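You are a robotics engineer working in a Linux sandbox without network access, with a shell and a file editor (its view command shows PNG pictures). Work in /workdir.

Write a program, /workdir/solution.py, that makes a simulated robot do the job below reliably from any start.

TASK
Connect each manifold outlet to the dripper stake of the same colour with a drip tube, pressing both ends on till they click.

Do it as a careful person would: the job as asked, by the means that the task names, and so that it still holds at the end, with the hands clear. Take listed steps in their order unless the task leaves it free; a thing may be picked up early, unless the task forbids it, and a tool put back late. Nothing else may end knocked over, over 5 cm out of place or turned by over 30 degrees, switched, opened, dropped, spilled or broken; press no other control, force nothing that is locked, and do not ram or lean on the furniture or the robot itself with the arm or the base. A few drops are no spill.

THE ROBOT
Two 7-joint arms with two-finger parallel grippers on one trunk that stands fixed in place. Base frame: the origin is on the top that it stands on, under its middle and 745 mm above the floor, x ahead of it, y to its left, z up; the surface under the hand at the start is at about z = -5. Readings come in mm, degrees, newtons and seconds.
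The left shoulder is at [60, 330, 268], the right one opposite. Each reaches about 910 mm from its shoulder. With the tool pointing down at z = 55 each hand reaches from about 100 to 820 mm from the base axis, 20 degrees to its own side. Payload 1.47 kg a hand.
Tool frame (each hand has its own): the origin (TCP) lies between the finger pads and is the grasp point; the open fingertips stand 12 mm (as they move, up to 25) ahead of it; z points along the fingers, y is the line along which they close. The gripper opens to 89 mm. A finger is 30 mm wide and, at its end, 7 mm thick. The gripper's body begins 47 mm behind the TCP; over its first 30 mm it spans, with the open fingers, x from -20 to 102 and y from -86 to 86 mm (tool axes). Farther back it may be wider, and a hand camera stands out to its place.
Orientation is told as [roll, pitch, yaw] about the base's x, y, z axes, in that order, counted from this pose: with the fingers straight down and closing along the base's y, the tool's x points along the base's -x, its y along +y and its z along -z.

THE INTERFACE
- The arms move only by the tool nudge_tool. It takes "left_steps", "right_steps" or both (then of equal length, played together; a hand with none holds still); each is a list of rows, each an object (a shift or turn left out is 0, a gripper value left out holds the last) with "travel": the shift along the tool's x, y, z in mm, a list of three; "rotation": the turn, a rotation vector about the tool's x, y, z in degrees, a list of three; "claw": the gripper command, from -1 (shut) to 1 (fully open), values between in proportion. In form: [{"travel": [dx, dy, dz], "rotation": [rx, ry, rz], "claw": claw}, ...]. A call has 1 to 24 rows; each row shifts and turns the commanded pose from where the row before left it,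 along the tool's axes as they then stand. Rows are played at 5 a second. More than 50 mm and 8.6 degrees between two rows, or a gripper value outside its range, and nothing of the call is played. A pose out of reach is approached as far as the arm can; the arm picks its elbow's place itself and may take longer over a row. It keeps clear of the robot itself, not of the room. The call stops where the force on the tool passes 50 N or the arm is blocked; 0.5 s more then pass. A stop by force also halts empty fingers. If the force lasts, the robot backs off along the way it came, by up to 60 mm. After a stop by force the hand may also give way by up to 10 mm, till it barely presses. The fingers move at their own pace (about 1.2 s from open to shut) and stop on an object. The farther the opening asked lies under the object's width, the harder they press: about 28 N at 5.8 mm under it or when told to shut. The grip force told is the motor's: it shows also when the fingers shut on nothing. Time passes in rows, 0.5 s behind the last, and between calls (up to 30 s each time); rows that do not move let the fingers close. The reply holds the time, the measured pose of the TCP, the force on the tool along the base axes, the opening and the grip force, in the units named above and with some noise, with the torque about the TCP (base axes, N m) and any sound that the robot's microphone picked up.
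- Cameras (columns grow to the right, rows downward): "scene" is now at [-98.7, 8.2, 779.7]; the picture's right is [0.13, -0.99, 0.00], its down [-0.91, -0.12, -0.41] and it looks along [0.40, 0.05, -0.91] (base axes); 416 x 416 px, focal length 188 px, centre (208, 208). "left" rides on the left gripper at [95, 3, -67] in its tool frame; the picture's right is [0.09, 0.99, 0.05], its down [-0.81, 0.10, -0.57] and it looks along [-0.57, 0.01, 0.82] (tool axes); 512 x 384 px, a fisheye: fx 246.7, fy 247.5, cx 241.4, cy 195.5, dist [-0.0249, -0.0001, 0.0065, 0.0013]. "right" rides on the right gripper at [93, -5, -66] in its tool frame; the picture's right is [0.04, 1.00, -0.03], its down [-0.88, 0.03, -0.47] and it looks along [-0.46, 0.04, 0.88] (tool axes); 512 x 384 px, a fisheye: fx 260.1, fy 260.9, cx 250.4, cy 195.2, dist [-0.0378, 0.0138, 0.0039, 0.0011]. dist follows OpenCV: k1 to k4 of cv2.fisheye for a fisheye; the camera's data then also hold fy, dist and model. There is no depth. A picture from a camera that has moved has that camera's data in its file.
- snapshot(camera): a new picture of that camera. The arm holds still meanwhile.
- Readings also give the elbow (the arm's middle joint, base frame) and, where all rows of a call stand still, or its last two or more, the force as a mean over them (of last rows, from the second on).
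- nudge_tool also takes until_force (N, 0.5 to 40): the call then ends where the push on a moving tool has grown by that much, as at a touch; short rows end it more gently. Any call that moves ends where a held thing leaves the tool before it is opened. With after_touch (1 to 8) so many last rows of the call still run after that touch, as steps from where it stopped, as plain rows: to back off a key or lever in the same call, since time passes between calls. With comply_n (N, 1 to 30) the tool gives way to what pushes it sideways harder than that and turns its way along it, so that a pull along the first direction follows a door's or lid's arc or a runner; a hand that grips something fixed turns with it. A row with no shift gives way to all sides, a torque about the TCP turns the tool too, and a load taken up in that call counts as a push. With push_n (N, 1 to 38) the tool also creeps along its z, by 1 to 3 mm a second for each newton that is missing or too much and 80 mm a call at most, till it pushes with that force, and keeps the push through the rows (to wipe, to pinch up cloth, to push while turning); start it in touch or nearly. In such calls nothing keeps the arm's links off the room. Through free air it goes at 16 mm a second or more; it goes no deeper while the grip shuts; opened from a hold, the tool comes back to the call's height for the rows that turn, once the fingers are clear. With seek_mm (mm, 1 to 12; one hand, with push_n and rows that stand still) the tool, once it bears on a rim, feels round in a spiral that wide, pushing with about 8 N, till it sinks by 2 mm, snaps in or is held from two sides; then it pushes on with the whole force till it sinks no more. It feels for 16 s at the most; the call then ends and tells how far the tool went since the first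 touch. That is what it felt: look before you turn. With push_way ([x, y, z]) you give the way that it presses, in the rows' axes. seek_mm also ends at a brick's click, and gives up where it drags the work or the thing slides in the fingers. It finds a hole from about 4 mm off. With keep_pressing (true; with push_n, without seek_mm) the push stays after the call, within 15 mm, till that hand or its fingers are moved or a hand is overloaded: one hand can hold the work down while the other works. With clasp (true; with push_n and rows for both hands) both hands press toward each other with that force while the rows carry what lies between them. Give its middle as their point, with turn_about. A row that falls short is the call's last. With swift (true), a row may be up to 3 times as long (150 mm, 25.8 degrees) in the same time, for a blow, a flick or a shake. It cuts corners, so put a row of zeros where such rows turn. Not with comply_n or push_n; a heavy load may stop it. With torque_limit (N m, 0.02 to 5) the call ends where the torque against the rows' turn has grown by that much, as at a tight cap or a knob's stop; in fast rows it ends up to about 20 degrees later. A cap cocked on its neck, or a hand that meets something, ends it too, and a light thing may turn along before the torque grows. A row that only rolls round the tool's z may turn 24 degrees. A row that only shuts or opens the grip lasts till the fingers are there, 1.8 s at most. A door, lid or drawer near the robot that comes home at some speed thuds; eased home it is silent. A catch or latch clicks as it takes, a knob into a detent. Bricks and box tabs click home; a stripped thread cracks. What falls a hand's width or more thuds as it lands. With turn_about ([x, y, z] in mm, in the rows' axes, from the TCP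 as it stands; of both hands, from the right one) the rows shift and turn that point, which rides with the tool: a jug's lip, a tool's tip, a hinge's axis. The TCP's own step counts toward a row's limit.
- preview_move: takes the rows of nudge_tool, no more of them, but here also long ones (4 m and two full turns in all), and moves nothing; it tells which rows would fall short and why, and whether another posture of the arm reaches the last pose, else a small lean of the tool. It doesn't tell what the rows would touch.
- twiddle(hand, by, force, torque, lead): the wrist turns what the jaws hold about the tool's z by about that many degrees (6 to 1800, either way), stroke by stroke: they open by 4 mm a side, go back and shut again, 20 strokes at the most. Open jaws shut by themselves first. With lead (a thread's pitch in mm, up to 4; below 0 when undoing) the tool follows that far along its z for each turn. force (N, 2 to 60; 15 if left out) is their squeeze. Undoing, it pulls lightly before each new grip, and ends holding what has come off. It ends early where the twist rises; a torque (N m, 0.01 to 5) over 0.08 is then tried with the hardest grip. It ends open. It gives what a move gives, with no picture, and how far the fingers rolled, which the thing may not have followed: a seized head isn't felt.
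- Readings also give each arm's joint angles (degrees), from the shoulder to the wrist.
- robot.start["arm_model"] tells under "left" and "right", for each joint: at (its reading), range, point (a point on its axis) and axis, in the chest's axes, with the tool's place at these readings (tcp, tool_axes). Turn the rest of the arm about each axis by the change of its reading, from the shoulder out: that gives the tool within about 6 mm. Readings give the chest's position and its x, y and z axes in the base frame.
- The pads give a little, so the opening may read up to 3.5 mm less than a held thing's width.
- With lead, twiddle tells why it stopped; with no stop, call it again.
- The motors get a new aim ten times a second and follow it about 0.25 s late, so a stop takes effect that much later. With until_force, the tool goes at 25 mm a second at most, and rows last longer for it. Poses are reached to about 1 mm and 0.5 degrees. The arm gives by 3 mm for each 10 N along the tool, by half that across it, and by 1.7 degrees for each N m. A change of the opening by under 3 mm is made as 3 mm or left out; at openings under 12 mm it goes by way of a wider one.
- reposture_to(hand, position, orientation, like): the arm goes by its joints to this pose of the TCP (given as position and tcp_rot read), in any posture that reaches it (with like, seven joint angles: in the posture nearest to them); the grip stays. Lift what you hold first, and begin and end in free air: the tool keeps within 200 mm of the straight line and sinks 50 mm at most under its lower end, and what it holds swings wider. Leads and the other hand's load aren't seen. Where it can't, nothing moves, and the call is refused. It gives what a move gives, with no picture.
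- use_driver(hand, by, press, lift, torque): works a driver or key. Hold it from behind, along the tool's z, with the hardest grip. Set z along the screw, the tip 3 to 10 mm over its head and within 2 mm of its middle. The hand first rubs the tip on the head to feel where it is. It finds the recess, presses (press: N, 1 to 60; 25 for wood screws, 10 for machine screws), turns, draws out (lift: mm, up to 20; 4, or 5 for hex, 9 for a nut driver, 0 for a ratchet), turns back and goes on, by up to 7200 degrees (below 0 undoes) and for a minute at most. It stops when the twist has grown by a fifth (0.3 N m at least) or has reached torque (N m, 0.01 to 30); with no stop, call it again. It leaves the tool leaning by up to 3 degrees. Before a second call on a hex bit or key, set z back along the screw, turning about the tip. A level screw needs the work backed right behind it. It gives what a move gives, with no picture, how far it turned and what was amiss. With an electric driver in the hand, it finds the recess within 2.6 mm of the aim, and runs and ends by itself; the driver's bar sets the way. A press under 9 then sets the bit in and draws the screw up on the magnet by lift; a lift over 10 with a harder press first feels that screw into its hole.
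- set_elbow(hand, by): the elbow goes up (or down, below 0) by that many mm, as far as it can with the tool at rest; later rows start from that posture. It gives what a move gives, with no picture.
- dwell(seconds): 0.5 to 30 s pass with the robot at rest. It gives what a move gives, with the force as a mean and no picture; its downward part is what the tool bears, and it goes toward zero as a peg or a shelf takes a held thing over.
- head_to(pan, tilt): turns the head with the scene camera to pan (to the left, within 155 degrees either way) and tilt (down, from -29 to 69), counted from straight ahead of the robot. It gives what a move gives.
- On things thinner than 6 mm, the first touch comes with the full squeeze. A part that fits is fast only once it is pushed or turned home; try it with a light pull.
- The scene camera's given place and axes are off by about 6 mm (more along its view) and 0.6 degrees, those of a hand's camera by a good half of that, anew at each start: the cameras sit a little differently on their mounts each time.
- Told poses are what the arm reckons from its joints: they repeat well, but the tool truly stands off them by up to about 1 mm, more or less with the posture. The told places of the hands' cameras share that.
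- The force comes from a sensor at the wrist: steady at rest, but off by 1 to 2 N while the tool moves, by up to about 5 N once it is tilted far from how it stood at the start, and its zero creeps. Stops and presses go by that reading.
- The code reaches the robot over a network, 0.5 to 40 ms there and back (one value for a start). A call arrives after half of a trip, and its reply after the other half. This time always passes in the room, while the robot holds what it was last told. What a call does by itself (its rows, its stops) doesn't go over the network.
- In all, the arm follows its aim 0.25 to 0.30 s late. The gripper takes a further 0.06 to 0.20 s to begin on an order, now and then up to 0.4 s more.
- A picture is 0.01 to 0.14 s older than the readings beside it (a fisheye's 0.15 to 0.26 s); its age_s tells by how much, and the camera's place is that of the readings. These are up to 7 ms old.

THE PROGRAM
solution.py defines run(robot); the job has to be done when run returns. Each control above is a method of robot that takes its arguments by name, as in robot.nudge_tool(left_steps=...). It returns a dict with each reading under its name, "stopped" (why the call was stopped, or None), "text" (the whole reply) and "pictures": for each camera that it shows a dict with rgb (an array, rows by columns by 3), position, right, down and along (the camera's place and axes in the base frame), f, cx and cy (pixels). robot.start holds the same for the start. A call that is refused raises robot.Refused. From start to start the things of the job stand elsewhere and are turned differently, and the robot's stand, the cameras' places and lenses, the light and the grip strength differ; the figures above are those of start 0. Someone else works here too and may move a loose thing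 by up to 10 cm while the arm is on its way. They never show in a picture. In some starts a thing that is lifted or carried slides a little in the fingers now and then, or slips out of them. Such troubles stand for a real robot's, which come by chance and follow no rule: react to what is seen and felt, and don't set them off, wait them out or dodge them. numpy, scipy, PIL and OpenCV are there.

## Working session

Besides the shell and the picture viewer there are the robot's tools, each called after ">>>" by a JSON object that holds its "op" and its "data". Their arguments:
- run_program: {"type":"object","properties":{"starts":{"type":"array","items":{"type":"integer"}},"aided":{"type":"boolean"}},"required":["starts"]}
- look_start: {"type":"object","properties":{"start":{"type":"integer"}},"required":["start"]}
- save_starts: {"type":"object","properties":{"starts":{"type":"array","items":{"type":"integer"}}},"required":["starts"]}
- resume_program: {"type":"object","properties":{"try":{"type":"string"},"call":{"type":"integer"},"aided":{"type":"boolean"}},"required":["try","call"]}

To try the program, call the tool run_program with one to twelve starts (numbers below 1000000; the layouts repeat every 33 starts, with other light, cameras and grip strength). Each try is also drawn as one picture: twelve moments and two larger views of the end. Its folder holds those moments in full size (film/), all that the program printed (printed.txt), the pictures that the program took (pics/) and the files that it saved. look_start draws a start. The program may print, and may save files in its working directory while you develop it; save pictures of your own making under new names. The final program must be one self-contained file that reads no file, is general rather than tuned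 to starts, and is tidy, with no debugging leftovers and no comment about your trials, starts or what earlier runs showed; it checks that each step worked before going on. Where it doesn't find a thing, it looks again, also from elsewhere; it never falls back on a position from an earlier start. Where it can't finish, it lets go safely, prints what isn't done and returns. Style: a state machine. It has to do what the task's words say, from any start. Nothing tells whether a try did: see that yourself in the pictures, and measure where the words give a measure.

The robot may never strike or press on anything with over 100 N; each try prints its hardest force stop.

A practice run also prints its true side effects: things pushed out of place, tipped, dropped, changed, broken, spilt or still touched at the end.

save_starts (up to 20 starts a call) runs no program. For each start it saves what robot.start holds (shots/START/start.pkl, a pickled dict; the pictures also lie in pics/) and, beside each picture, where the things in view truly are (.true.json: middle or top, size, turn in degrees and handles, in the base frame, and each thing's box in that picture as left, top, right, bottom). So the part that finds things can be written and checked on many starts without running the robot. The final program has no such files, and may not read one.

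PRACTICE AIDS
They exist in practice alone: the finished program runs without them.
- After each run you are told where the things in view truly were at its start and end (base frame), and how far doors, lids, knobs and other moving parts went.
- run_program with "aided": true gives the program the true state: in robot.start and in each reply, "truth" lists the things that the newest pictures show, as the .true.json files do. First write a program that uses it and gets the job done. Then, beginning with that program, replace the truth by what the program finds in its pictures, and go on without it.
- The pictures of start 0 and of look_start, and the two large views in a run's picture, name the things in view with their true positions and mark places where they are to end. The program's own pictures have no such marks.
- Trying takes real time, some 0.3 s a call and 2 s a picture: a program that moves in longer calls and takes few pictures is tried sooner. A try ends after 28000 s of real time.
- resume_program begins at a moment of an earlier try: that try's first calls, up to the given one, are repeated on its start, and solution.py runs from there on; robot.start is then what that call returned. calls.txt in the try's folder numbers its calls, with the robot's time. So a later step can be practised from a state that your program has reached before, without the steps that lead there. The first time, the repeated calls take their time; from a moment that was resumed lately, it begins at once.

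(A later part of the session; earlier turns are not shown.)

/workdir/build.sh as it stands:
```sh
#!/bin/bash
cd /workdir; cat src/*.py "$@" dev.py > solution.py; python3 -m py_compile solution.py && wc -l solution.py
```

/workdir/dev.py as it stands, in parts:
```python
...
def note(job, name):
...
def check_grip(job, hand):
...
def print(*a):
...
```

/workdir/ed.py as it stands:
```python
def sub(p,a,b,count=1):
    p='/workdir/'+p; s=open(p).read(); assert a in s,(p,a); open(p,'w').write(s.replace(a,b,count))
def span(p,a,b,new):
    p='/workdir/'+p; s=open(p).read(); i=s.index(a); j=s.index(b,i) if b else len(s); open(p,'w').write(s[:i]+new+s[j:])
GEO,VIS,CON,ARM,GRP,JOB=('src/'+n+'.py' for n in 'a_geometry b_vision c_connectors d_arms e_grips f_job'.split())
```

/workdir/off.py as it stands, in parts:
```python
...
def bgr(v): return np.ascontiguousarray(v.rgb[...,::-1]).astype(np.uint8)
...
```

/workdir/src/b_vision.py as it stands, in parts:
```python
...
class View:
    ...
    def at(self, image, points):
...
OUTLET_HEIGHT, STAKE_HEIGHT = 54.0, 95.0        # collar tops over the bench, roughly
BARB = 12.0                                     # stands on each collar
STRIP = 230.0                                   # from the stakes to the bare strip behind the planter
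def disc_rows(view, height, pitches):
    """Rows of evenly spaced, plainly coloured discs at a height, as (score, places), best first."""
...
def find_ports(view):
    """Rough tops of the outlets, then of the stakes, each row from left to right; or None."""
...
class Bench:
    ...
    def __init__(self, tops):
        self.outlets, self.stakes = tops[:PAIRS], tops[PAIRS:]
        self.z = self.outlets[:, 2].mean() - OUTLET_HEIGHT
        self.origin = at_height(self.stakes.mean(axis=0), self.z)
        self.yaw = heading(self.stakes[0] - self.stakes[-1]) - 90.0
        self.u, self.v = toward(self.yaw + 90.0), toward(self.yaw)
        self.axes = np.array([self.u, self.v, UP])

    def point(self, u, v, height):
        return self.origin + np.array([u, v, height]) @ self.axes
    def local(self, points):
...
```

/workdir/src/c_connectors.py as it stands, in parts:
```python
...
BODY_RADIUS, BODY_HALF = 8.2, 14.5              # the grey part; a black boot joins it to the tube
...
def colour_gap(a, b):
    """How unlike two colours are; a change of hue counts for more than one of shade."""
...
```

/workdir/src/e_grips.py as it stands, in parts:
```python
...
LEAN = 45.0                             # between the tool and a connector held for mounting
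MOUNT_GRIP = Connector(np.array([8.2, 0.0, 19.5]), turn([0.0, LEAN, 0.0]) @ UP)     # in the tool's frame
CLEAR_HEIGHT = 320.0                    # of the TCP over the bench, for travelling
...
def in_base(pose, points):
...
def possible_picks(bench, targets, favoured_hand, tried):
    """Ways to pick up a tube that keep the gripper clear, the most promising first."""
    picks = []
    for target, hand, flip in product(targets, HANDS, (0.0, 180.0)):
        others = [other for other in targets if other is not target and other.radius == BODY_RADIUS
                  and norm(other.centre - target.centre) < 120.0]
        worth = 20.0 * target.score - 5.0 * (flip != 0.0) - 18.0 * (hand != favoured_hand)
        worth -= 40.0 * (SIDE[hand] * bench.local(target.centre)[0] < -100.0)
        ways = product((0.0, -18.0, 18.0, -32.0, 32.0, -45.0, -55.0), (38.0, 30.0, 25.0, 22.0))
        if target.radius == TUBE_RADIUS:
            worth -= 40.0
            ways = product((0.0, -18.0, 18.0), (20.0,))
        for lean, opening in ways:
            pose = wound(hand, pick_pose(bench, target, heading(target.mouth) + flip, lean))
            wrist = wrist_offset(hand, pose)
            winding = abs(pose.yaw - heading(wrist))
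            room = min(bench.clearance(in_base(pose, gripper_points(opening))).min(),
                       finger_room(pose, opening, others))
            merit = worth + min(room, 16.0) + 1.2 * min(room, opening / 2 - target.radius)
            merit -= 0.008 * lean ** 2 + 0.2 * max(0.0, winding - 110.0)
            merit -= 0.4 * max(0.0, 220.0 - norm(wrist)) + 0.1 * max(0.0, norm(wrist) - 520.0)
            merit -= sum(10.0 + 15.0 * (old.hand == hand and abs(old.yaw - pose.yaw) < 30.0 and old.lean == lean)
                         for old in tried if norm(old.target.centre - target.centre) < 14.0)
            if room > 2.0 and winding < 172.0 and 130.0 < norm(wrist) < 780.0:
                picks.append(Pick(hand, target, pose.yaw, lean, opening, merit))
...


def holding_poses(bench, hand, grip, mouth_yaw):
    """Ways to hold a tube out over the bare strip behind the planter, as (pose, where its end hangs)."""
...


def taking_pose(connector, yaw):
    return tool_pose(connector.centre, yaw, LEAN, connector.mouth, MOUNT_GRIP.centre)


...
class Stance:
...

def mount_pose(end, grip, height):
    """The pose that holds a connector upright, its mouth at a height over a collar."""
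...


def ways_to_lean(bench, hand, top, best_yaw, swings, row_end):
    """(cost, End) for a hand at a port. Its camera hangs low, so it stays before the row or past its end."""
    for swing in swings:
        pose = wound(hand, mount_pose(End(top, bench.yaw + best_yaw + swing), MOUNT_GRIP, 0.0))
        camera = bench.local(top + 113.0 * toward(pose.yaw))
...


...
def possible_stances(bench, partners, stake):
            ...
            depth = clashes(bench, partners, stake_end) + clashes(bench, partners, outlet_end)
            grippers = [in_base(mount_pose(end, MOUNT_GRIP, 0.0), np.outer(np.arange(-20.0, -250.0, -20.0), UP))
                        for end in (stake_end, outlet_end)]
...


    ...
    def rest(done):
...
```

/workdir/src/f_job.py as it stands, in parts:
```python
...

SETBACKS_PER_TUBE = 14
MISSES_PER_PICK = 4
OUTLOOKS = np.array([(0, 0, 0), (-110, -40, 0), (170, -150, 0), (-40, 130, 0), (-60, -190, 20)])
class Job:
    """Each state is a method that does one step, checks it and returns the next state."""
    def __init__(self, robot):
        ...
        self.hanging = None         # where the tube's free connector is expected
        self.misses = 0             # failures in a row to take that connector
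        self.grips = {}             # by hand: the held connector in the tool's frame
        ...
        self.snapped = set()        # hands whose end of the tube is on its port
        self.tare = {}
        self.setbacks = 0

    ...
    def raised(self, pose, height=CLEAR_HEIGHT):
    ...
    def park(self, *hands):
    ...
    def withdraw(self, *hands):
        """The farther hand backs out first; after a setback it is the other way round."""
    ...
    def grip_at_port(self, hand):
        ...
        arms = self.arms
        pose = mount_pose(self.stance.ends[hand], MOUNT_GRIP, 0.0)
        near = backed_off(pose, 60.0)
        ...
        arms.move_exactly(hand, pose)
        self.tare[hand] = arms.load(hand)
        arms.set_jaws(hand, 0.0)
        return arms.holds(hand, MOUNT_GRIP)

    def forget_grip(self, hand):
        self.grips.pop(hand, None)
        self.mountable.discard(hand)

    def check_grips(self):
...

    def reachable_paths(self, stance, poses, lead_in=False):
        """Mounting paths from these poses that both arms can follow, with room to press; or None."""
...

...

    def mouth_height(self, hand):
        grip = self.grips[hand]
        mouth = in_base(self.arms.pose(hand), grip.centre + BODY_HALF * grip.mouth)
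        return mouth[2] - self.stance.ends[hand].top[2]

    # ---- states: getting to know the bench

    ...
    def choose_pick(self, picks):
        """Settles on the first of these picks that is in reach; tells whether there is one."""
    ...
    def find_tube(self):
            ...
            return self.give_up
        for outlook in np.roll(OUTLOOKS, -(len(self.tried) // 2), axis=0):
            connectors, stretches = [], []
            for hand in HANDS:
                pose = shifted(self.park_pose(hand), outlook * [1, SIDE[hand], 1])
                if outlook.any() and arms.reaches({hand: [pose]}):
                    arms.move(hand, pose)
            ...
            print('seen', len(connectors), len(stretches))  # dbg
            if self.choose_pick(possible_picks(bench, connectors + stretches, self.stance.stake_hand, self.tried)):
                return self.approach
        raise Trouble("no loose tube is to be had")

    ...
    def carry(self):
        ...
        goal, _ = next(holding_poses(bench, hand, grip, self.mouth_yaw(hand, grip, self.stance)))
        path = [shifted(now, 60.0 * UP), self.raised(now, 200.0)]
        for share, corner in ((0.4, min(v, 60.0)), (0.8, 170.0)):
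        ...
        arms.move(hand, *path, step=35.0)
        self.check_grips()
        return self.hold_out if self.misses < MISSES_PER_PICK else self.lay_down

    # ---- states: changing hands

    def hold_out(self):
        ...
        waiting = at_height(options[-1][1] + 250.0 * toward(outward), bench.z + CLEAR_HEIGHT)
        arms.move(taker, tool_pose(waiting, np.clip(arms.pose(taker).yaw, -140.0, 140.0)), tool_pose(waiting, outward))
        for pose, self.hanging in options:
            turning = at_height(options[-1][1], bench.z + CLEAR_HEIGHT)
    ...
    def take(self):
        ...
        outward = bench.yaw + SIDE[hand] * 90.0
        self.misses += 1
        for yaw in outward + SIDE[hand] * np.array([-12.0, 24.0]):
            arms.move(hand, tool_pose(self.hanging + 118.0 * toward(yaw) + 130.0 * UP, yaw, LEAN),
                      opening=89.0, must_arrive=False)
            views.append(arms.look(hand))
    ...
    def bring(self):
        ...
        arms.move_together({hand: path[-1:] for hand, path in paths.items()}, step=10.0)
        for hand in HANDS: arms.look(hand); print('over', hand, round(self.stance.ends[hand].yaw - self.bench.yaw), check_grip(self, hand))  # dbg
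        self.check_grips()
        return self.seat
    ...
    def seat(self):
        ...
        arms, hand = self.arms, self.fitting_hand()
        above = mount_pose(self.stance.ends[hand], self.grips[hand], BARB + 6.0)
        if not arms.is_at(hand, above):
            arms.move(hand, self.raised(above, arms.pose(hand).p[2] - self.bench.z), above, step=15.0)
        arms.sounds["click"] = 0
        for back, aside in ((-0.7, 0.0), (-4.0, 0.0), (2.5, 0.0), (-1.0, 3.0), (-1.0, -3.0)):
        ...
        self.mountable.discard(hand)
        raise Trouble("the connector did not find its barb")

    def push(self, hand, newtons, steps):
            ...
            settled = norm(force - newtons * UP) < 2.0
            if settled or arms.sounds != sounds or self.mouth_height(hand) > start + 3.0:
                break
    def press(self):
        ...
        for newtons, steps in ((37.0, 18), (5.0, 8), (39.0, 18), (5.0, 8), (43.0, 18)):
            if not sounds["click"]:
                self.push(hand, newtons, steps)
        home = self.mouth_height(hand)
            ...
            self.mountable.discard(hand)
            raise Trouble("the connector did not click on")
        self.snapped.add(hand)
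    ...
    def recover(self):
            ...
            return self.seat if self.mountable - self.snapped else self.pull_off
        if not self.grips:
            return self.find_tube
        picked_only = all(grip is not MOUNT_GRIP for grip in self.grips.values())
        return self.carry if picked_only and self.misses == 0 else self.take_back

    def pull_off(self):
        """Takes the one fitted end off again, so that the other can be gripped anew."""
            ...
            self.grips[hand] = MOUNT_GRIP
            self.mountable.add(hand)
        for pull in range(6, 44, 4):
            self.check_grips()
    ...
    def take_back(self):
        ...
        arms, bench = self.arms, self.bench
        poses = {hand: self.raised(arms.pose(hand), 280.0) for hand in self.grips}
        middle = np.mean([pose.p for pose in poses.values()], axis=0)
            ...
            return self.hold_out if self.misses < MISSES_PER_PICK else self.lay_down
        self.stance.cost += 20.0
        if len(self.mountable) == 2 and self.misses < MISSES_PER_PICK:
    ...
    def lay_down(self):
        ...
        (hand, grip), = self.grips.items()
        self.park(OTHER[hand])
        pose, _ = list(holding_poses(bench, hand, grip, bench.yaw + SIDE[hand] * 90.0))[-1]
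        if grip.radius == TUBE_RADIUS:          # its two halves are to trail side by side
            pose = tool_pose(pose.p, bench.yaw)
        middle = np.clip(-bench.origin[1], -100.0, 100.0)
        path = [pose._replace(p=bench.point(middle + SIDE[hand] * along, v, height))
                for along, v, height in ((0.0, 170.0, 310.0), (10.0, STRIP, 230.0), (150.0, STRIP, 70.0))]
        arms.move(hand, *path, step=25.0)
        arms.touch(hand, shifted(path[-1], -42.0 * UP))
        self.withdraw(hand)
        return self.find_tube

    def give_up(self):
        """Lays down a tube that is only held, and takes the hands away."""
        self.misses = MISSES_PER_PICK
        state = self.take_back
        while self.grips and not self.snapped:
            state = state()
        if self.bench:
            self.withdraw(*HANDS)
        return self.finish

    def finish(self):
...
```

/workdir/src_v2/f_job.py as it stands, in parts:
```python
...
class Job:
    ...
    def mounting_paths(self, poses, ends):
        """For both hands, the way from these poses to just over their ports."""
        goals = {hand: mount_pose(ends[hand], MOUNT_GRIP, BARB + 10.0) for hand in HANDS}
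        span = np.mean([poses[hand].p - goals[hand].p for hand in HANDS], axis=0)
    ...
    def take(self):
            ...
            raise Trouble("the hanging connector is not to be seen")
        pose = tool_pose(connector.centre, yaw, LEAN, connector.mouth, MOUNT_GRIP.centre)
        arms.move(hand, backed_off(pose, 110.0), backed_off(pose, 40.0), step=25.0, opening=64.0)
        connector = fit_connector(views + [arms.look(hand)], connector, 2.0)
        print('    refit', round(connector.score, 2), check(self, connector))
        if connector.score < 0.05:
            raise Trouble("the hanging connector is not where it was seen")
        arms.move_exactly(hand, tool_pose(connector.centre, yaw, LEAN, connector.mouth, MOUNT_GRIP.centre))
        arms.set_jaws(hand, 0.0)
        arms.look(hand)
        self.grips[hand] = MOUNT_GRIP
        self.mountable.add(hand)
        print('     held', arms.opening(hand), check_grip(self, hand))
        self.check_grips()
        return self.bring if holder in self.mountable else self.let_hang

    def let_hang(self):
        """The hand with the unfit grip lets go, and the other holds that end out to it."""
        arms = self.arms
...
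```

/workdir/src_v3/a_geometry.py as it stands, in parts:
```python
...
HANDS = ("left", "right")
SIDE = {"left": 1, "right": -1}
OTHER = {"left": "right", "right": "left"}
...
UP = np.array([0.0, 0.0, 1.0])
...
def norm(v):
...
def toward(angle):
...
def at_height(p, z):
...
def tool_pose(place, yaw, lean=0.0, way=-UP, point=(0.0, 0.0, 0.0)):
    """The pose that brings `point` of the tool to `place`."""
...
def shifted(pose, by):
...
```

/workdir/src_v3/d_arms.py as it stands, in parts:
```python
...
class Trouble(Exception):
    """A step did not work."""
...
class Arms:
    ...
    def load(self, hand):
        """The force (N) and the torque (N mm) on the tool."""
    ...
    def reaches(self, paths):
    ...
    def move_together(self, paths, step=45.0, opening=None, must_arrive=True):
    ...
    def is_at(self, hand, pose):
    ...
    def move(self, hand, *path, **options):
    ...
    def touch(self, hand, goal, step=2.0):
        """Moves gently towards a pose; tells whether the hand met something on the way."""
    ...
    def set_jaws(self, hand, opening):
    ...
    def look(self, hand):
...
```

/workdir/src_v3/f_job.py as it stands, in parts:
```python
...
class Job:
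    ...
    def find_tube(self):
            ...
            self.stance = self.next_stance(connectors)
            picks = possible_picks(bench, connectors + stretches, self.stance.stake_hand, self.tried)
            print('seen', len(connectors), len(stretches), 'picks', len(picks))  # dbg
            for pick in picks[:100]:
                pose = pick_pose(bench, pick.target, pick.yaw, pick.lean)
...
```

View /workdir/v/a.png

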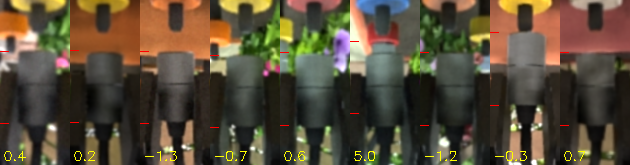

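```bash
cd /workdir && python3 - <<'E'
from ed import *
span(GRP,'def holding_poses','def taking_pose','''def steepness(grip):
    """How steeply the tube leaves an upright tool."""
    return np.degrees(np.arcsin(grip.mouth[2]))


def carrying_pose(hand, grip, place, mouth_yaw, most_lean):
    """The pose that holds a connector at a place, as near to level as the lean allows."""
    lean = min(steepness(grip), most_lean)
    if grip.mouth[0] > 0:
        return tool_pose(place, mouth_yaw, -lean, point=grip.centre)
    return tool_pose(place, mouth_yaw - SIDE[hand] * 180.0, lean, point=grip.centre)


def holding_poses(bench, hand, grip, mouth_yaw):
    """Ways to hold a tube out over the bare strip behind the planter, as (pose, where its end hangs)."""
    side = SIDE[hand]
    u = side * np.clip(110.0 - side * bench.point(0.0, STRIP, 0.0)[1], -70.0, 300.0)
    for farthest, most_lean in ((600.0, 25.0), (570.0, 25.0), (570.0, 12.0), (540.0, 12.0), (520.0, 0.0)):
        v = STRIP - np.clip(bench.point(u, STRIP, 0.0)[0] - farthest, 0.0, 65.0)
        hanging = bench.point(u, v, 140.0)
        held = hanging + 75.0 * toward(mouth_yaw) + (200.0 - 1.4 * max(steepness(grip) - most_lean, 0.0)) * UP
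        yield carrying_pose(hand, grip, held, mouth_yaw, most_lean), hanging


''')
sub(GRP,'''MOUNT_GRIP.centre)


# ----''','''MOUNT_GRIP.centre)


def protrusion(view):
    """How much farther than meant a held connector stands out of the jaws, by the hand's own picture."""
    along = np.arange(-28.0, 36.1, 0.5)
    front = MOUNT_GRIP.centre + 7.0 * np.cross([0.0, 1.0, 0.0], MOUNT_GRIP.mouth)
    strip = front + along[:, None, None] * MOUNT_GRIP.mouth + np.outer((-4.0, 0.0, 4.0), (0.0, 1.0, 0.0))
    rgb = view.at(view.rgb, in_base(view.tool, strip))
    gap = colour_gap(rgb[4:], rgb[:-4]).mean(axis=1)
    shifts = np.arange(-8.0, 16.1, 0.5)
    ends, inside = (np.interp(shifts[:, None] + offsets, along[2:-2], gap / (gap + 0.25))
                    for offsets in ([-BODY_HALF, BODY_HALF], np.arange(-11.0, 11.1)))
    return shifts[np.argmax(ends.sum(axis=1) - inside.max(axis=1))]


# ----''')
sub(GRP,"MOUNT_GRIP, BARB + 10.0) for hand","BARB + 16.0) for hand")
span(GRP,'def mount_pose','def ways_to_lean','''def mount_pose(end, height=0.0):
    """The pose that holds a connector upright, its mouth at a height over a collar."""
    return tool_pose(end.top + (height + BODY_HALF) * UP, end.yaw, LEAN, point=MOUNT_GRIP.centre)


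''')
sub(GRP,"best_yaw + swing), MOUNT_GRIP, 0.0))","best_yaw + swing)))")
sub(GRP,"mount_pose(end, MOUNT_GRIP, 0.0)","mount_pose(end)")
sub(JOB,"mount_pose(self.stance.ends[hand], MOUNT_GRIP, 0.0)","mount_pose(self.stance.ends[hand])")
sub(JOB,"SETBACKS_PER_TUBE = 14\nMISSES_PER_PICK = 4","SETBACKS_PER_TUBE = 24\nMISSES_PER_PICK = 3")
sub(JOB,"# failures in a row to take that connector","# setbacks since a hand last took a connector")
sub(JOB,'''        self.tare = {}
''','''        self.protrusion = {}        # by hand, as measured before mounting
        self.tare = {}              # by hand: the load on the tool before it touches
''')
sub(JOB,'''        self.tare[hand] = arms.load(hand)
        arms.set_jaws(hand, 0.0)''','''        self.tare[hand], self.protrusion[hand] = arms.load(hand), 0.0
        arms.set_jaws(hand, 0.0)''')
span(JOB,'    def mouth_height','    # ---- states: getting','''    def mouth_height(self, hand):
        centre = in_base(self.arms.pose(hand), MOUNT_GRIP.centre)
        return centre[2] - BODY_HALF - self.protrusion[hand] - self.stance.ends[hand].top[2]

''')
# find_tube
sub(JOB,'''        for outlook in np.roll(OUTLOOKS, -(len(self.tried) // 2), axis=0):
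            connectors, stretches = [], []
''','''        connectors, stretches = [], []
        outlooks = np.roll(OUTLOOKS, -(len(self.tried) // 3), axis=0)
        for outlook, good_enough in zip(outlooks, (15.0, 0.0, -15.0, -30.0, -np.inf)):
''')
sub(JOB,'''            if self.choose_pick(possible_picks(bench, connectors + stretches, self.stance.stake_hand, self.tried)):
''','''            picks = possible_picks(bench, connectors + stretches, self.stance.stake_hand, self.tried)
            if self.choose_pick([pick for pick in picks if pick.merit > good_enough]):
''')
span(JOB,'''        path = [shifted(now, 60.0 * UP), self.raised(now, 200.0)]''','''    # ---- states: changing''','''        arms.move(hand, shifted(now, 60.0 * UP), self.raised(now, 200.0), step=35.0)
        if v < 150.0 and SIDE[hand] * u < 0.0:
            return self.take_back
        path = []
        for share, corner in [(0.4, min(v, 60.0))] * (v < 150.0) + [(0.8, 170.0)]:
            place = bench.point(SIDE[hand] * 290.0, corner, CLEAR_HEIGHT + 20.0)
            place[0] = np.clip(place[0], 280.0, 550.0)
            path.append(tool_pose(place, now.yaw + share * (goal.yaw - now.yaw)))
        arms.move(hand, *path, step=35.0)
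        return self.go_on_with_one_hand()

'''.replace("* (v < 150.0)","* int(v < 150.0)"))
sub(JOB,'''    def reachable_paths(''','''    def go_on_with_one_hand(self):
        self.check_grips()
        return self.hold_out if self.misses < MISSES_PER_PICK else self.lay_down

    def reachable_paths(''')
sub(JOB,'''        self.check_grips()
        return self.hold_out if self.misses < MISSES_PER_PICK else self.lay_down

    # ---- states: mounting''','''        return self.go_on_with_one_hand()

    # ---- states: mounting''')
sub(JOB,"tool_pose(waiting, np.clip(arms.pose(taker).yaw, -140.0, 140.0)), tool_pose(waiting, outward))","tool_pose(waiting, np.clip(arms.pose(taker).yaw, -140.0, 140.0)),\n                  tool_pose(waiting, outward), must_arrive=False)")
sub(JOB,"        self.misses += 1\n","")
# seat
sub(JOB,'''        above = mount_pose(self.stance.ends[hand], self.grips[hand], BARB + 6.0)
        if not arms.is_at(hand, above):
            arms.move(hand, self.raised(above, arms.pose(hand).p[2] - self.bench.z), above, step=15.0)
''','''        self.mountable.discard(hand)            # if this fails, the grip is not to be trusted
        self.protrusion[hand] = protrusion(arms.look(hand))
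        print('over', hand, round(self.stance.ends[hand].yaw - self.bench.yaw), self.protrusion[hand], check_grip(self, hand))  # dbg
        if not -5.5 < self.protrusion[hand] < 10.5:
            raise Trouble("the connector has slid in the jaws")
        above = mount_pose(self.stance.ends[hand], BARB + 6.0 + self.protrusion[hand])
        arms.move(hand, self.raised(above, arms.pose(hand).p[2] - self.bench.z), above, step=15.0)
''')
sub(JOB,'''        for hand in HANDS: arms.look(hand); print('over', hand, round(self.stance.ends[hand].yaw - self.bench.yaw), check_grip(self, hand))  # dbg
''','')
sub(JOB,'''        self.mountable.discard(hand)
        raise Trouble("the connector did not find its barb")''','''        raise Trouble("the connector did not find its barb")''')
sub(JOB,'''            self.mountable.discard(hand)
            raise Trouble("the connector did not click on")''','''            raise Trouble("the connector did not click on")''')
sub(JOB,"arms.sounds != sounds or self.mouth_height(hand) > start + 3.0:","arms.sounds != sounds or not min(start, -3.5) <= self.mouth_height(hand) < start + 3.0:")
sub(JOB,'''            if not sounds["click"]:
''','''            if not sounds["click"] and self.mouth_height(hand) > -3.5:
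''')
# recover
span(JOB,'''        if not self.grips:
            return self.find_tube
        picked_only''','    def pull_off','''        self.misses += 1
        return self.take_back if self.grips else self.find_tube

''')
sub(JOB,"            self.mountable.add(hand)\n","")
span(JOB,'''        poses = {hand: self.raised(arms.pose(hand), 280.0)''','''        self.stance.cost += 20.0''','''        height = 280.0 if len(self.grips) == 2 else 400.0
        poses = {hand: self.raised(arms.pose(hand), height) for hand in self.grips}
        middle = np.mean([pose.p for pose in poses.values()], axis=0)
        if bench.local(middle)[1] < 60.0:
            u = bench.ahead + 110.0 * sum(SIDE[hand] for hand in poses)
            way = at_height(bench.point(u, 140.0, 0.0) - middle, 0.0)
            for by in (0.0 * way, way):
                arms.move_together({hand: [shifted(pose, by)] for hand, pose in poses.items()},
                                   step=25.0, must_arrive=False)
        if len(self.grips) == 1:
            return self.go_on_with_one_hand()
        self.check_grips()
''')
sub(VIS,'''        self.axes = np.array([self.u, self.v, UP])
''','''        self.axes = np.array([self.u, self.v, UP])
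        self.ahead = np.clip(-self.origin[1], -100.0, 100.0)        # a u that both arms reach well
''')
span(JOB,'''        self.park(OTHER[hand])
        pose, _ = list''','    def give_up','''        self.park(OTHER[hand])
        if self.misses > MISSES_PER_PICK:
            self.park(hand)
        # A connector leads the way; a stretch is held crosswise, so that the halves trail side by side.
        mouth_yaw = bench.yaw + SIDE[hand] * (90.0 if grip.radius == BODY_RADIUS else 180.0 * (grip.mouth[0] <= 0))
        places = [bench.point(bench.ahead + SIDE[hand] * along, v, height) for along, v, height
                  in ((0, 170, 290), (10, STRIP, 210), (150, STRIP, 50), (150, STRIP, grip.radius + 3))]
        for most_lean in (LEAN, 30.0, 15.0, 0.0):
            path = [carrying_pose(hand, grip, place, mouth_yaw, most_lean) for place in places]
            if arms.reaches({hand: path}):
                break
        arms.move(hand, *path[:-1], step=25.0)
        arms.touch(hand, path[-1])
        arms.set_jaws(hand, 45.0)
        self.forget_grip(hand)
        print('# laid', hand, grip.radius, round(steepness(grip)), most_lean)  # dbg
        arms.move(hand, shifted(arms.pose(hand), 40.0 * toward(mouth_yaw) + 25.0 * UP), must_arrive=False)
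        self.withdraw(hand)
        self.tried.append(self.pick._replace(target=grip._replace(centre=places[-1])))      # the other end is next
        return self.find_tube

''')
sub(GRP,"merit -= sum(10.0 + 15.0 *","merit -= sum(15.0 + 10.0 *")
E
./build.sh; grep -n "def give_up" -A12 src/f_job.py; cat e10.py | head -30
```

```text
1579 solution.py
575:    def give_up(self):
576-        """Lays down a tube that is only held, and takes the hands away."""
577-        self.misses = MISSES_PER_PICK
578-        state = self.take_back
579-        while self.grips and not self.snapped:
580-            state = state()
581-        if self.bench:
582-            self.withdraw(*HANDS)
583-        return self.finish
584-
585-    def finish(self):
586-        for hand in list(self.grips):
587-            self.arms.set_jaws(hand, 40.0)

import re
def _bench(x, y, yaw, z=-5.0):
    o = np.array([x, y, z]); U, Vv = toward(yaw + 90.0), toward(yaw)
    return Bench(np.array([o + u * U - 117 * Vv + 56 * UP for u in np.linspace(98, -98, 5)] + [o + u * U + 97 * UP for u in np.linspace(148, -148, 5)]))
def _why(t):
    if 'every row' in t: return 'ok'
    return ','.join(h[0] + r + w.replace('the arm would meet the ', '').replace('the arm is ', '')[:9] for h, r, w in re.findall(r'(left|right) hand would fall short: [^(]*\(row (\d+): ([^;]*);', t)) + ('+' if 'another posture' in t else '')
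def _report(job, holder, tag):
    arms = job.arms; c = in_base(arms.pose(holder), job.grips[holder].centre); T = arms.robot.snapshot(camera='scene')['truth'] + arms.robot.snapshot(camera=OTHER[holder])['truth']
    seen = []
    for t in T:
        d = np.array(t['centre']) - c
        if 'tube' in t['name'] and t['centre'][2] > 40 and 12 < norm(d) < 300 and all(norm(d - s) > 4 for s in seen):
            seen.append(d)
            print('#', tag, (job.bench.axes @ d).round(), t.get('tilt') if 'corners' not in t else ((np.array(t['corners']) - c) @ job.bench.axes.T).round().astype(int).tolist())
def run(robot):
    job = Job(robot); arms = job.arms; job.partners = [2, 0, 1, 4, 3]
    C = np.array([t['centre'] for t in robot.start['truth'] if t['name'] == 'tube connector'])
    has = lambda p: norm(C[:, :2] - p).min() < 3
    def go(state, until):
        while state.__name__ != until:
            note(job, state.__name__); state = state()
        return state
    def fetch(p, hand):
        global possible_picks
        old = possible_picks
        possible_picks = lambda b, c, t: [k for k in old(b, c, t) if norm(k.connector.centre[:2] - p) < 16 and k.hand == hand]
        go(job.survey, 'take')
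    note(job, 'x')
```

```bash
cd /workdir && cat > e11.py <<'E'

_DONE = set()
def _once(job, key, when):
    k = (key, len(job.joined))
    if len(job.joined) in when and k not in _DONE: _DONE.add(k); print('# inject', key); return True
class Stress(Job):
    def let_go(self):
        if _once(self, 'lay', (0, 2)): self.misses = MISSES_PER_PICK
        return Job.let_go(self)
    def hold_out(self):
        if _once(self, 'drop', (3,)): self.arms.set_jaws(*self.grips, 30.0); self.arms.set_jaws(*self.grips, 0.0)
        return Job.hold_out(self)
    def seat(self):
        s = self.stance.stake_hand
        if _once(self, 'loseO', (1,)): self.arms.set_jaws(OTHER[s], 30.0); self.arms.rest(1.0); self.arms.set_jaws(OTHER[s], 0.0); self.check_grips()
        if self.snapped and _once(self, 'loseS', (4,)): self.arms.set_jaws(s, 30.0); self.arms.rest(1.0); self.arms.set_jaws(s, 0.0); self.check_grips()
        return Job.seat(self)
def run(robot):
    C = np.array([t['centre'][:2] for t in robot.start['truth'] if t['name'] == 'tube connector'])
    plain = any(norm(C - p).min() < 3 for p in ((357, 187), (467, 144), (503, 32), (514, 70)))
    (Job if plain else Stress)(robot).run()
E
./build.sh e11.py
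```

```text
1600 solution.py
```

>>> {"op": "run_program", "data": {"starts": [3,9,17,1,4,19], "aided": true}}

```text
start 3: the simulator could not run this start; take another

start 9: the simulator could not run this start; take another

start 17: the simulator could not run this start; take another

start 1: the simulator could not run this start; take another

start 4: the simulator could not run this start; take another

start 19: the simulator could not run this start; take another
```

```bash
cd /workdir; ls runs | tail -8; ls runs/028* 2>/dev/null | head; df -h /workdir /tmp | cat; du -sh runs; free -m | head -2; python3 -c "import solution; print('import ok')"
```

```text
027_start8
027_start9
028_start1
028_start17
028_start19
028_start3
028_start4
028_start9
runs/028_start1:
pics
printed.txt
solution.py
trace.txt

runs/028_start17:
pics
printed.txt
solution.py
Filesystem      Size  Used Avail Use% Mounted on
/dev/vda        252G  4.9G   77G   6% /
/dev/vda        252G  4.9G   77G   6% /
3.0G	runs
               total        used        free      shared  buff/cache   available
Mem:            3984         359        3450          13         411        3624
import ok
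```

```bash
cd /workdir && for d in runs/028_*; do echo $d $(ls $d/pics | wc -l) $(stat -c %y $d/trace.txt | cut -c12-19); tail -n 2 $d/printed.txt | cut -c1-150; tail -n 1 $d/trace.txt | cut -c1-120; done; stat -c %y solution.py
```

```text
runs/028_start1 84 23:04:57
92 # inject lay
104 # laid right 8.2 45 15.0
237   touch -0.3 opening 16.5
runs/028_start17 68 23:04:51
127 bring: stopped in row 22 (left hand): the arm was blocked (arm near the other arm); the commanded pose is now the measured one
205   touch 0.7 opening 15.8
runs/028_start19 82 23:05:05
91 # inject lay
103 # laid left 8.2 45 15.0
230 seen 6 52
runs/028_start3 84 23:05:07
226     refit 0.16 err[0.1 0.9 0. ] dtilt -2
runs/028_start4 74 23:04:12
92 # inject lay
104 # laid left 8.2 45 15.0
194 over right -108 -0.5 n,y,m[-0.   0.1 -0.7] tilt 0/4
runs/028_start9 86 23:04:58
219     refit 0.45 err[-0.4  2.1 -0.4] dtilt -2
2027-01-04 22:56:16.557865643 +0000
```

>>> {"op": "run_program", "data": {"starts": [36,42,50,34,37,52], "aided": true}}

```text
start 36: the program ran to its end; ended at 852 s after 647 calls; force stops 0; side effects: none; picture: runs/029_start36/film.png
truly, at the start (base frame, mm): drip tube middle [149.0, 207.0, -1.0]; tube connector middle [77.0, 155.0, 4.0], turned -25.0 degrees; tube connector middle [140.0, 112.0, 4.0], turned 152.0 degrees; drip tube middle [232.0, 253.0, -1.0]; tube connector middle [205.0, 159.0, 4.0], turned -16.0 degrees; tube connector middle [281.0, 182.0, 4.0], turned -168.0 degrees; drip tube middle [380.0, 278.0, -1.0]; tube connector middle [357.0, 188.0, 4.0], turned 1.0 degrees; tube connector middle [420.0, 199.0, 4.0], turned 9.0 degrees; drip tube middle [180.0, -486.0, -1.0]; tube connector middle [152.0, -395.0, 4.0], turned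 -179.0 degrees; tube connector middle [228.0, -410.0, 4.0], turned -10.0 degrees; drip tube middle [340.0, -465.0, -1.0]; tube connector middle [349.0, -371.0, 4.0], turned 172.0 degrees; tube connector middle [421.0, -421.0, 4.0], turned -47.0 degrees; white daisy plant middle [651.0, 422.0, 155.0], turned -2.0 degrees
truly, at the end (base frame, mm): drip tube middle [261.0, 19.0, 165.0]; tube connector middle [217.0, 14.0, 69.0], turned -91.0 degrees; tube connector middle [334.0, -15.0, 111.0], turned -66.0 degrees; drip tube middle [256.0, -195.0, 164.0]; tube connector middle [328.0, -165.0, 111.0], turned 106.0 degrees; tube connector middle [209.0, -185.0, 69.0], turned 76.0 degrees; drip tube middle [272.0, -44.0, 166.0]; tube connector middle [215.0, -36.0, 69.0], turned -88.0 degrees; tube connector middle [331.0, -90.0, 111.0], turned -69.0 degrees; drip tube middle [267.0, -10.0, 157.0]; tube connector middle [337.0, 60.0, 111.0], turned 102.0 degrees; tube connector middle [214.0, -86.0, 69.0], turned 66.0 degrees; drip tube middle [255.0, -197.0, 163.0]; tube connector middle [211.0, -136.0, 69.0], turned -90.0 degrees; tube connector middle [326.0, -240.0, 111.0], turned -111.0 degrees; lobelia plant middle [611.0, -633.0, 115.0], turned -2.0 degrees
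647 Each outlet is connected to its stake.
calls 647 real 1616 cpu 30

start 42: the program ran to its end; ended at 936 s after 741 calls; force stops 0; side effects: none; picture: runs/029_start42/film.png
truly, at the start (base frame, mm): drip tube middle [184.0, 200.0, 6.0]; tube connector middle [93.0, 245.0, 6.0], turned -168.0 degrees; tube connector middle [126.0, 109.0, 6.0], turned 172.0 degrees; drip tube middle [208.0, 183.0, 1.0]; tube connector middle [193.0, 99.0, 6.0], turned -162.0 degrees; tube connector middle [257.0, 103.0, 6.0], turned -152.0 degrees; drip tube middle [443.0, 238.0, 1.0]; tube connector middle [467.0, 144.0, 6.0], turned -158.0 degrees; tube connector middle [518.0, 195.0, 6.0], turned -132.0 degrees; drip tube middle [204.0, -476.0, 1.0]; tube connector middle [210.0, -377.0, 6.0], turned 166.0 degrees; tube connector middle [290.0, -439.0, 6.0], turned -49.0 degrees; drip tube middle [492.0, -482.0, 1.0]; tube connector middle [430.0, -412.0, 6.0], turned -155.0 degrees; tube connector middle [500.0, -392.0, 6.0], turned 12.0 degrees
truly, at the end (base frame, mm): drip tube middle [290.0, -16.0, 163.0]; tube connector middle [244.0, -98.0, 73.0], turned -117.0 degrees; tube connector middle [336.0, 69.0, 114.0], turned -80.0 degrees; drip tube middle [316.0, -172.0, 168.0]; tube connector middle [251.0, -147.0, 73.0], turned -121.0 degrees; tube connector middle [385.0, -227.0, 115.0], turned -99.0 degrees; drip tube middle [289.0, -38.0, 165.0]; tube connector middle [235.0, -49.0, 73.0], turned -96.0 degrees; tube connector middle [360.0, -79.0, 114.0], turned -55.0 degrees; drip tube middle [273.0, 13.0, 170.0]; tube connector middle [348.0, -5.0, 115.0], turned 111.0 degrees; tube connector middle [228.0, 0.0, 73.0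], turned 97.0 degrees; drip tube middle [306.0, -185.0, 172.0]; tube connector middle [260.0, -197.0, 72.0], turned -120.0 degrees; tube connector middle [372.0, -153.0, 115.0], turned -108.0 degrees; white daisy plant middle [571.0, 487.0, 156.0], turned 9.0 degrees
607 # laid left 2.8 -18 45.0
741 Each outlet is connected to its stake.
calls 741 real 1695 cpu 33

start 50: the program ran to its end; ended at 959 s after 751 calls; force stops 0; side effects: none; picture: runs/029_start50/film.png
truly, at the start (base frame, mm): drip tube middle [112.0, 199.0, 4.0]; tube connector middle [130.0, 107.0, 8.0], turned 29.0 degrees; tube connector middle [191.0, 154.0, 8.0], turned -149.0 degrees; drip tube middle [316.0, 174.0, 4.0]; tube connector middle [235.0, 124.0, 8.0], turned -31.0 degrees; tube connector middle [319.0, 78.0, 8.0], turned 157.0 degrees; drip tube middle [551.0, 109.0, 4.0]; tube connector middle [503.0, 32.0, 8.0], turned -14.0 degrees; tube connector middle [548.0, 27.0, 8.0], turned -34.0 degrees; drip tube middle [316.0, -479.0, 4.0]; tube connector middle [292.0, -399.0, 8.0], turned 4.0 degrees; tube connector middle [318.0, -392.0, 8.0], turned -180.0 degrees; drip tube middle [544.0, -429.0, 4.0]; tube connector middle [522.0, -341.0, 8.0], turned 175.0 degrees; tube connector middle [579.0, -349.0, 8.0], turned 2.0 degrees; white daisy plant middle [623.0, 391.0, 159.0], turned 3.0 degrees
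truly, at the end (base frame, mm): drip tube middle [290.0, -245.0, 171.0]; tube connector middle [243.0, -257.0, 73.0], turned -153.0 degrees; tube connector middle [359.0, -225.0, 114.0], turned -68.0 degrees; drip tube middle [278.0, -65.0, 171.0]; tube connector middle [351.0, -76.0, 114.0], turned 99.0 degrees; tube connector middle [232.0, -57.0, 73.0], turned 64.0 degrees; drip tube middle [287.0, -103.0, 164.0]; tube connector middle [235.0, -108.0, 73.0], turned -76.0 degrees; tube connector middle [355.0, -150.0, 114.0], turned -58.0 degrees; drip tube middle [292.0, -86.0, 161.0]; tube connector middle [237.0, -157.0, 73.0], turned -104.0 degrees; tube connector middle [347.0, -1.0, 114.0], turned -60.0 degrees; drip tube middle [297.0, -246.0, 168.0]; tube connector middle [240.0, -207.0, 73.0], turned -156.0 degrees; tube connector middle [364.0, -300.0, 114.0], turned -112.0 degrees; white daisy plant middle [623.0, 391.0, 159.0], turned 3.0 degrees
130 bring: stopped in row 1 (left hand): the arm was blocked (arm near the other arm); the commanded pose is now the measured one
182 reposture refused right
602 # laid right 2.8 0 45.0
750 Each outlet is connected to its stake.
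calls 750 real 1740 cpu 34

start 34: the program ran to its end; ended at 1823 s after 1308 calls; force stops 1, the hardest at 56 N; side effects: none; picture: runs/029_start34/film.png
truly, at the start (base frame, mm): drip tube middle [83.0, 121.0, 0.0]; tube connector middle [128.0, 50.0, 4.0], turned 55.0 degrees; tube connector middle [155.0, 70.0, 4.0], turned -136.0 degrees; drip tube middle [343.0, 269.0, 0.0]; tube connector middle [260.0, 226.0, 4.0], turned -46.0 degrees; tube connector middle [324.0, 178.0, 4.0], turned 150.0 degrees; drip tube middle [479.0, 222.0, 0.0]; tube connector middle [521.0, 140.0, 4.0], turned -162.0 degrees; drip tube middle [355.0, -449.0, 0.0]; tube connector middle [290.0, -391.0, 4.0], turned -140.0 degrees; tube connector middle [327.0, -367.0, 4.0], turned 21.0 degrees; drip tube middle [549.0, -382.0, 0.0]; tube connector middle [492.0, -314.0, 4.0], turned 20.0 degrees; tube connector middle [574.0, -292.0, 4.0], turned -23.0 degrees
truly, at the end (base frame, mm): drip tube middle [601.0, 114.0, 43.0]; tube connector middle [543.0, 193.0, 5.0], turned 175.0 degrees; tube connector middle [628.0, 63.0, 4.0], turned 135.0 degrees; drip tube middle [296.0, -61.0, 170.0]; tube connector middle [371.0, -70.0, 112.0], turned 65.0 degrees; tube connector middle [246.0, -49.0, 70.0], turned 23.0 degrees; drip tube middle [280.0, 9.0, 170.0]; tube connector middle [233.0, -1.0, 71.0], turned -80.0 degrees; tube connector middle [353.0, 3.0, 112.0], turned -59.0 degrees; drip tube middle [323.0, -177.0, 170.0]; tube connector middle [280.0, -195.0, 70.0], turned -120.0 degrees; tube connector middle [389.0, -143.0, 112.0], turned -101.0 degrees; drip tube middle [331.0, -163.0, 165.0]; tube connector middle [406.0, -215.0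, 112.0], turned 118.0 degrees; tube connector middle [268.0, -146.0, 70.0], turned 66.0 degrees; white daisy plant middle [541.0, 509.0, 155.0], turned 13.0 degrees
ts barb
1038 take: the hanging connector is out of reach
1108 # inject loseS
1111 seat: the left hand has lost its connector
1137 take: the hanging connector is out of reach
1154 take: the hanging connector is not to be seen
1171 take: the hanging connector is not to be seen
1187 # laid right 8.2 45 15.0
1222 take: stopped in row 14 (right hand): the arm was blocked (hand on something outside); the commanded pose is now the measured one
1226 recover: stopped in row 3 (right hand): the arm was blocked; the commanded pose is now the measured one
1230 recover: stopped in row 3 (right hand): the arm was blocked; the commanded pose is now the measured one
1234 recover: stopped in row 8 (right hand): the force on the tool passed its limit at 56 N (the readings are from after the stop); the
1238 recover: stopped in row 5 (right hand): the arm was blocked (hand on something outside); the commanded pose is now the measured on
1242 recover: stopped in row 3 (right hand): the arm was blocked; the commanded pose is now the measured one
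1246 recover: stopped in row 2 (right hand): the arm was blocked (hand on something outside); the commanded pose is now the measured on
1250 recover: stopped in row 2 (right hand): the arm was blocked; the commanded pose is now the measured one
1254 recover: stopped in row 2 (right hand): the arm was blocked (hand on something outside); the commanded pose is now the measured on
1258 recover: stopped in row 2 (right hand): the arm was blocked; the commanded pose is now the measured one
1262 recover: stopped in row 2 (right hand): the arm was blocked; the commanded pose is now the measured one
1266 recover: stopped in row 2 (right hand): the arm was blocked (hand on something outside); the commanded pose is now the measured on
1270 recover: stopped in row 2 (right hand): the arm was blocked (hand on something outside); the commanded pose is now the measured on
1274 recover: stopped in row 2 (right hand): the arm was blocked; the commanded pose is now the measured one
1278 recover: stopped in row 2 (right hand): the arm was blocked; the commanded pose is now the measured one
1282 recover: stopped in row 2 (right hand): the arm was blocked (hand on something outside); the commanded pose is now the measured on
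1286 recover: stopped in row 3 (right hand): the arm was blocked; the commanded pose is now the measured one
1292 # laid left 8.2 18 45.0
1308 Not done: stake 1 from the left is not connected to its outlet.
calls 1308 real 3625 cpu 62

start 37: the program ran to its end; ended at 1089 s after 833 calls; force stops 0; side effects: none; picture: runs/029_start37/film.png
truly, at the start (base frame, mm): drip tube middle [301.0, 396.0, -1.0]; tube connector middle [274.0, 313.0, 3.0], turned 0.0 degrees; tube connector middle [319.0, 310.0, 3.0], turned 175.0 degrees; drip tube middle [370.0, 355.0, -1.0]; tube connector middle [339.0, 256.0, 3.0], turned -7.0 degrees; tube connector middle [457.0, 306.0, 3.0], turned -138.0 degrees; drip tube middle [688.0, 247.0, -1.0]; tube connector middle [600.0, 204.0, 3.0], turned -41.0 degrees; tube connector middle [683.0, 151.0, 3.0], turned 154.0 degrees; drip tube middle [334.0, -353.0, -1.0]; tube connector middle [241.0, -320.0, 3.0], turned -124.0 degrees; tube connector middle [320.0, -261.0, 3.0], turned 29.0 degrees; drip tube middle [442.0, -362.0, -1.0]; tube connector middle [404.0, -272.0, 3.0], turned -175.0 degrees; tube connector middle [485.0, -285.0, 3.0], turned 1.0 degrees
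truly, at the end (base frame, mm): drip tube middle [301.0, 396.0, -1.0]; tube connector middle [274.0, 313.0, 3.0], turned 0.0 degrees; tube connector middle [319.0, 310.0, 3.0], turned 175.0 degrees; drip tube middle [370.0, 355.0, -1.0]; tube connector middle [339.0, 256.0, 3.0], turned -7.0 degrees; tube connector middle [457.0, 306.0, 3.0], turned -138.0 degrees; drip tube middle [688.0, 247.0, -1.0]; tube connector middle [600.0, 204.0, 3.0], turned -41.0 degrees; tube connector middle [683.0, 151.0, 3.0], turned 154.0 degrees; drip tube middle [334.0, -353.0, -1.0]; tube connector middle [241.0, -320.0, 3.0], turned -124.0 degrees; tube connector middle [320.0, -261.0, 3.0], turned 29.0 degrees; drip tube middle [442.0, -362.0, -1.0]; tube connector middle [404.0, -272.0, 3.0], turned -175.0 degrees; tube connector middle [485.0, -285.0, 3.0], turned 1.0 degrees; lobelia plant middle [639.0, -546.0, 115.0], turned -4.0 degrees
33 measure_ports: the outlets and stakes are not where they seemed
66 measure_ports: the outlets and stakes are not where they seemed
99 measure_ports: the outlets and stakes are not where they seemed
132 measure_ports: the outlets and stakes are not where they seemed
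165 measure_ports: the outlets and stakes are not where they seemed
198 measure_ports: the outlets and stakes are not where they seemed
231 measure_ports: the outlets and stakes are not where they seemed
264 measure_ports: the outlets and stakes are not where they seemed
297 measure_ports: the outlets and stakes are not where they seemed
330 measure_ports: the outlets and stakes are not where they seemed
363 measure_ports: the outlets and stakes are not where they seemed
396 measure_ports: the outlets and stakes are not where they seemed
429 measure_ports: the outlets and stakes are not where they seemed
462 measure_ports: the outlets and stakes are not where they seemed
495 measure_ports: the outlets and stakes are not where they seemed
528 measure_ports: the outlets and stakes are not where they seemed
561 measure_ports: the outlets and stakes are not where they seemed
594 measure_ports: the outlets and stakes are not where they seemed
627 measure_ports: the outlets and stakes are not where they seemed
660 measure_ports: the outlets and stakes are not where they seemed
693 measure_ports: the outlets and stakes are not where they seemed
726 measure_ports: the outlets and stakes are not where they seemed
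759 measure_ports: the outlets and stakes are not where they seemed
792 measure_ports: the outlets and stakes are not where they seemed
825 measure_ports: the outlets and stakes are not where they seemed
833 Not done: stake 1 from the left is not connected to its outlet.
833 Not done: stake 2 from the left is not connected to its outlet.
833 Not done: stake 3 from the left is not connected to its outlet.
833 Not done: stake 4 from the left is not connected to its outlet.
833 Not done: stake 5 from the left is not connected to its outlet.
calls 833 real 908 cpu 48

start 52: the program ran to its end; ended at 1472 s after 1080 calls; force stops 0; side effects: none; picture: runs/029_start52/film.png
truly, at the start (base frame, mm): drip tube middle [218.0, 235.0, 1.0]; tube connector middle [134.0, 179.0, 5.0], turned -39.0 degrees; tube connector middle [242.0, 140.0, 5.0], turned 175.0 degrees; drip tube middle [367.0, 219.0, 1.0]; tube connector middle [312.0, 145.0, 5.0], turned -19.0 degrees; tube connector middle [382.0, 129.0, 5.0], turned 171.0 degrees; drip tube middle [420.0, 226.0, 3.0]; tube connector middle [408.0, 137.0, 6.0], turned -6.0 degrees; tube connector middle [462.0, 148.0, 5.0], turned 11.0 degrees; drip tube middle [259.0, -405.0, 1.0]; tube connector middle [247.0, -321.0, 5.0], turned -3.0 degrees; tube connector middle [294.0, -323.0, 5.0], turned -4.0 degrees; drip tube middle [476.0, -408.0, 1.0]; tube connector middle [394.0, -393.0, 5.0], turned 64.0 degrees; tube connector middle [404.0, -355.0, 5.0], turned 73.0 degrees; white daisy plant middle [677.0, 416.0, 156.0], turned -1.0 degrees
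truly, at the end (base frame, mm): drip tube middle [315.0, -12.0, 158.0]; tube connector middle [255.0, -4.0, 71.0], turned -162.0 degrees; tube connector middle [373.0, -31.0, 112.0], turned -103.0 degrees; drip tube middle [307.0, -80.0, 170.0]; tube connector middle [372.0, -106.0, 112.0], turned 99.0 degrees; tube connector middle [255.0, -55.0, 71.0], turned 80.0 degrees; drip tube middle [301.0, -206.0, 167.0]; tube connector middle [371.0, -255.0, 113.0], turned 93.0 degrees; tube connector middle [254.0, -155.0, 71.0], turned 92.0 degrees; drip tube middle [299.0, -28.0, 157.0]; tube connector middle [373.0, 44.0, 113.0], turned 180.0 degrees; tube connector middle [255.0, -105.0, 71.0], turned 109.0 degrees; drip tube middle [304.0, -186.0, 170.0]; tube connector middle [372.0, -181.0, 112.0], turned 84.0 degrees; tube connector middle [254.0, -204.0, 71.0], turned 39.0 degrees; lobelia plant middle [668.0, -640.0, 117.0], turned -1.0 degrees
90 # inject lay
102 # laid right 8.2 45 15.0
289 # inject loseO
292 seat: the right hand has lost its connector
433 # inject lay
445 # laid left 8.2 45 15.0
581 # inject drop
586 hold_out: the left hand has lost its connector
814 # inject loseS
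817 seat: the left hand has lost its connector
871 take: the hanging connector is not where it was seen
889 take: the hanging connector is not to be seen
906 take: the hanging connector is out of reach
921 # laid left 8.2 45 15.0
954 take: the hanging connector is out of reach
968 hold_out: the left hand fell short of [613. 137. 359.]
1080 Each outlet is connected to its stake.
calls 1080 real 2725 cpu 56
```

```bash
cd /workdir; cat > t26.py <<'E'
exec(open('/workdir/off.py').read())
A,V=load(29,37)
for v in V[:9]:
    a=disc_rows(v,OUTLET_HEIGHT-6,(41,59)); b=disc_rows(v,STAKE_HEIGHT-6,(62,88))
    print(v.call+1,v.hand,v.note['state'],find_ports(v) is not None,[(round(float(s),2),g[2,:2].round().tolist()) for s,g in a[:2]],[(round(float(s),2),g[2,:2].round().tolist()) for s,g in b[:2]])
W=[v for v in V if v.note['state']=='measure_ports']; L=W[0]; R=[v for v in W if v.hand=='right'][0]
cv2.imwrite('v/a.png',np.hstack([cv2.resize(bgr(v)[70:270,110:410],None,fx=2,fy=2,interpolation=cv2.INTER_CUBIC) for v in (L,R)]))
E
python3 t26.py
```

```text
5 left survey True [(0.86, [265.0, 23.0]), (0.66, [467.0, 131.0])] [(0.94, [379.0, 15.0]), (0.7, [371.0, 5.0])]
12 left measure_ports True [(0.81, [269.0, 19.0]), (0.67, [451.0, -111.0])] [(0.91, [381.0, 11.0]), (0.74, [373.0, 15.0])]
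16 left measure_ports True [(0.77, [265.0, 24.0]), (0.73, [267.0, 32.0])] [(0.79, [379.0, 30.0]), (0.75, [377.0, 12.0])]
20 left measure_ports True [(0.76, [266.0, 19.0]), (0.7, [338.0, -161.0])] [(0.79, [382.0, 15.0]), (0.71, [388.0, 1.0])]
24 left measure_ports True [(0.92, [263.0, 12.0]), (0.73, [477.0, -110.0])] [(0.79, [373.0, -60.0]), (0.75, [407.0, -56.0])]
28 left measure_ports True [(0.82, [262.0, 17.0]), (0.77, [254.0, -31.0])] [(0.83, [370.0, 9.0]), (0.82, [376.0, 5.0])]
33 right measure_ports False [(0.52, [408.0, -95.0]), (0.46, [362.0, -77.0])] [(0.49, [436.0, -45.0]), (0.41, [448.0, -11.0])]
38 left survey True [(0.79, [264.0, 22.0]), (0.66, [464.0, 50.0])] [(0.93, [380.0, 14.0]), (0.7, [372.0, 4.0])]
45 left measure_ports True [(0.79, [267.0, 17.0]), (0.66, [449.0, 117.0])] [(0.88, [381.0, 11.0]), (0.7, [373.0, 5.0])]
```

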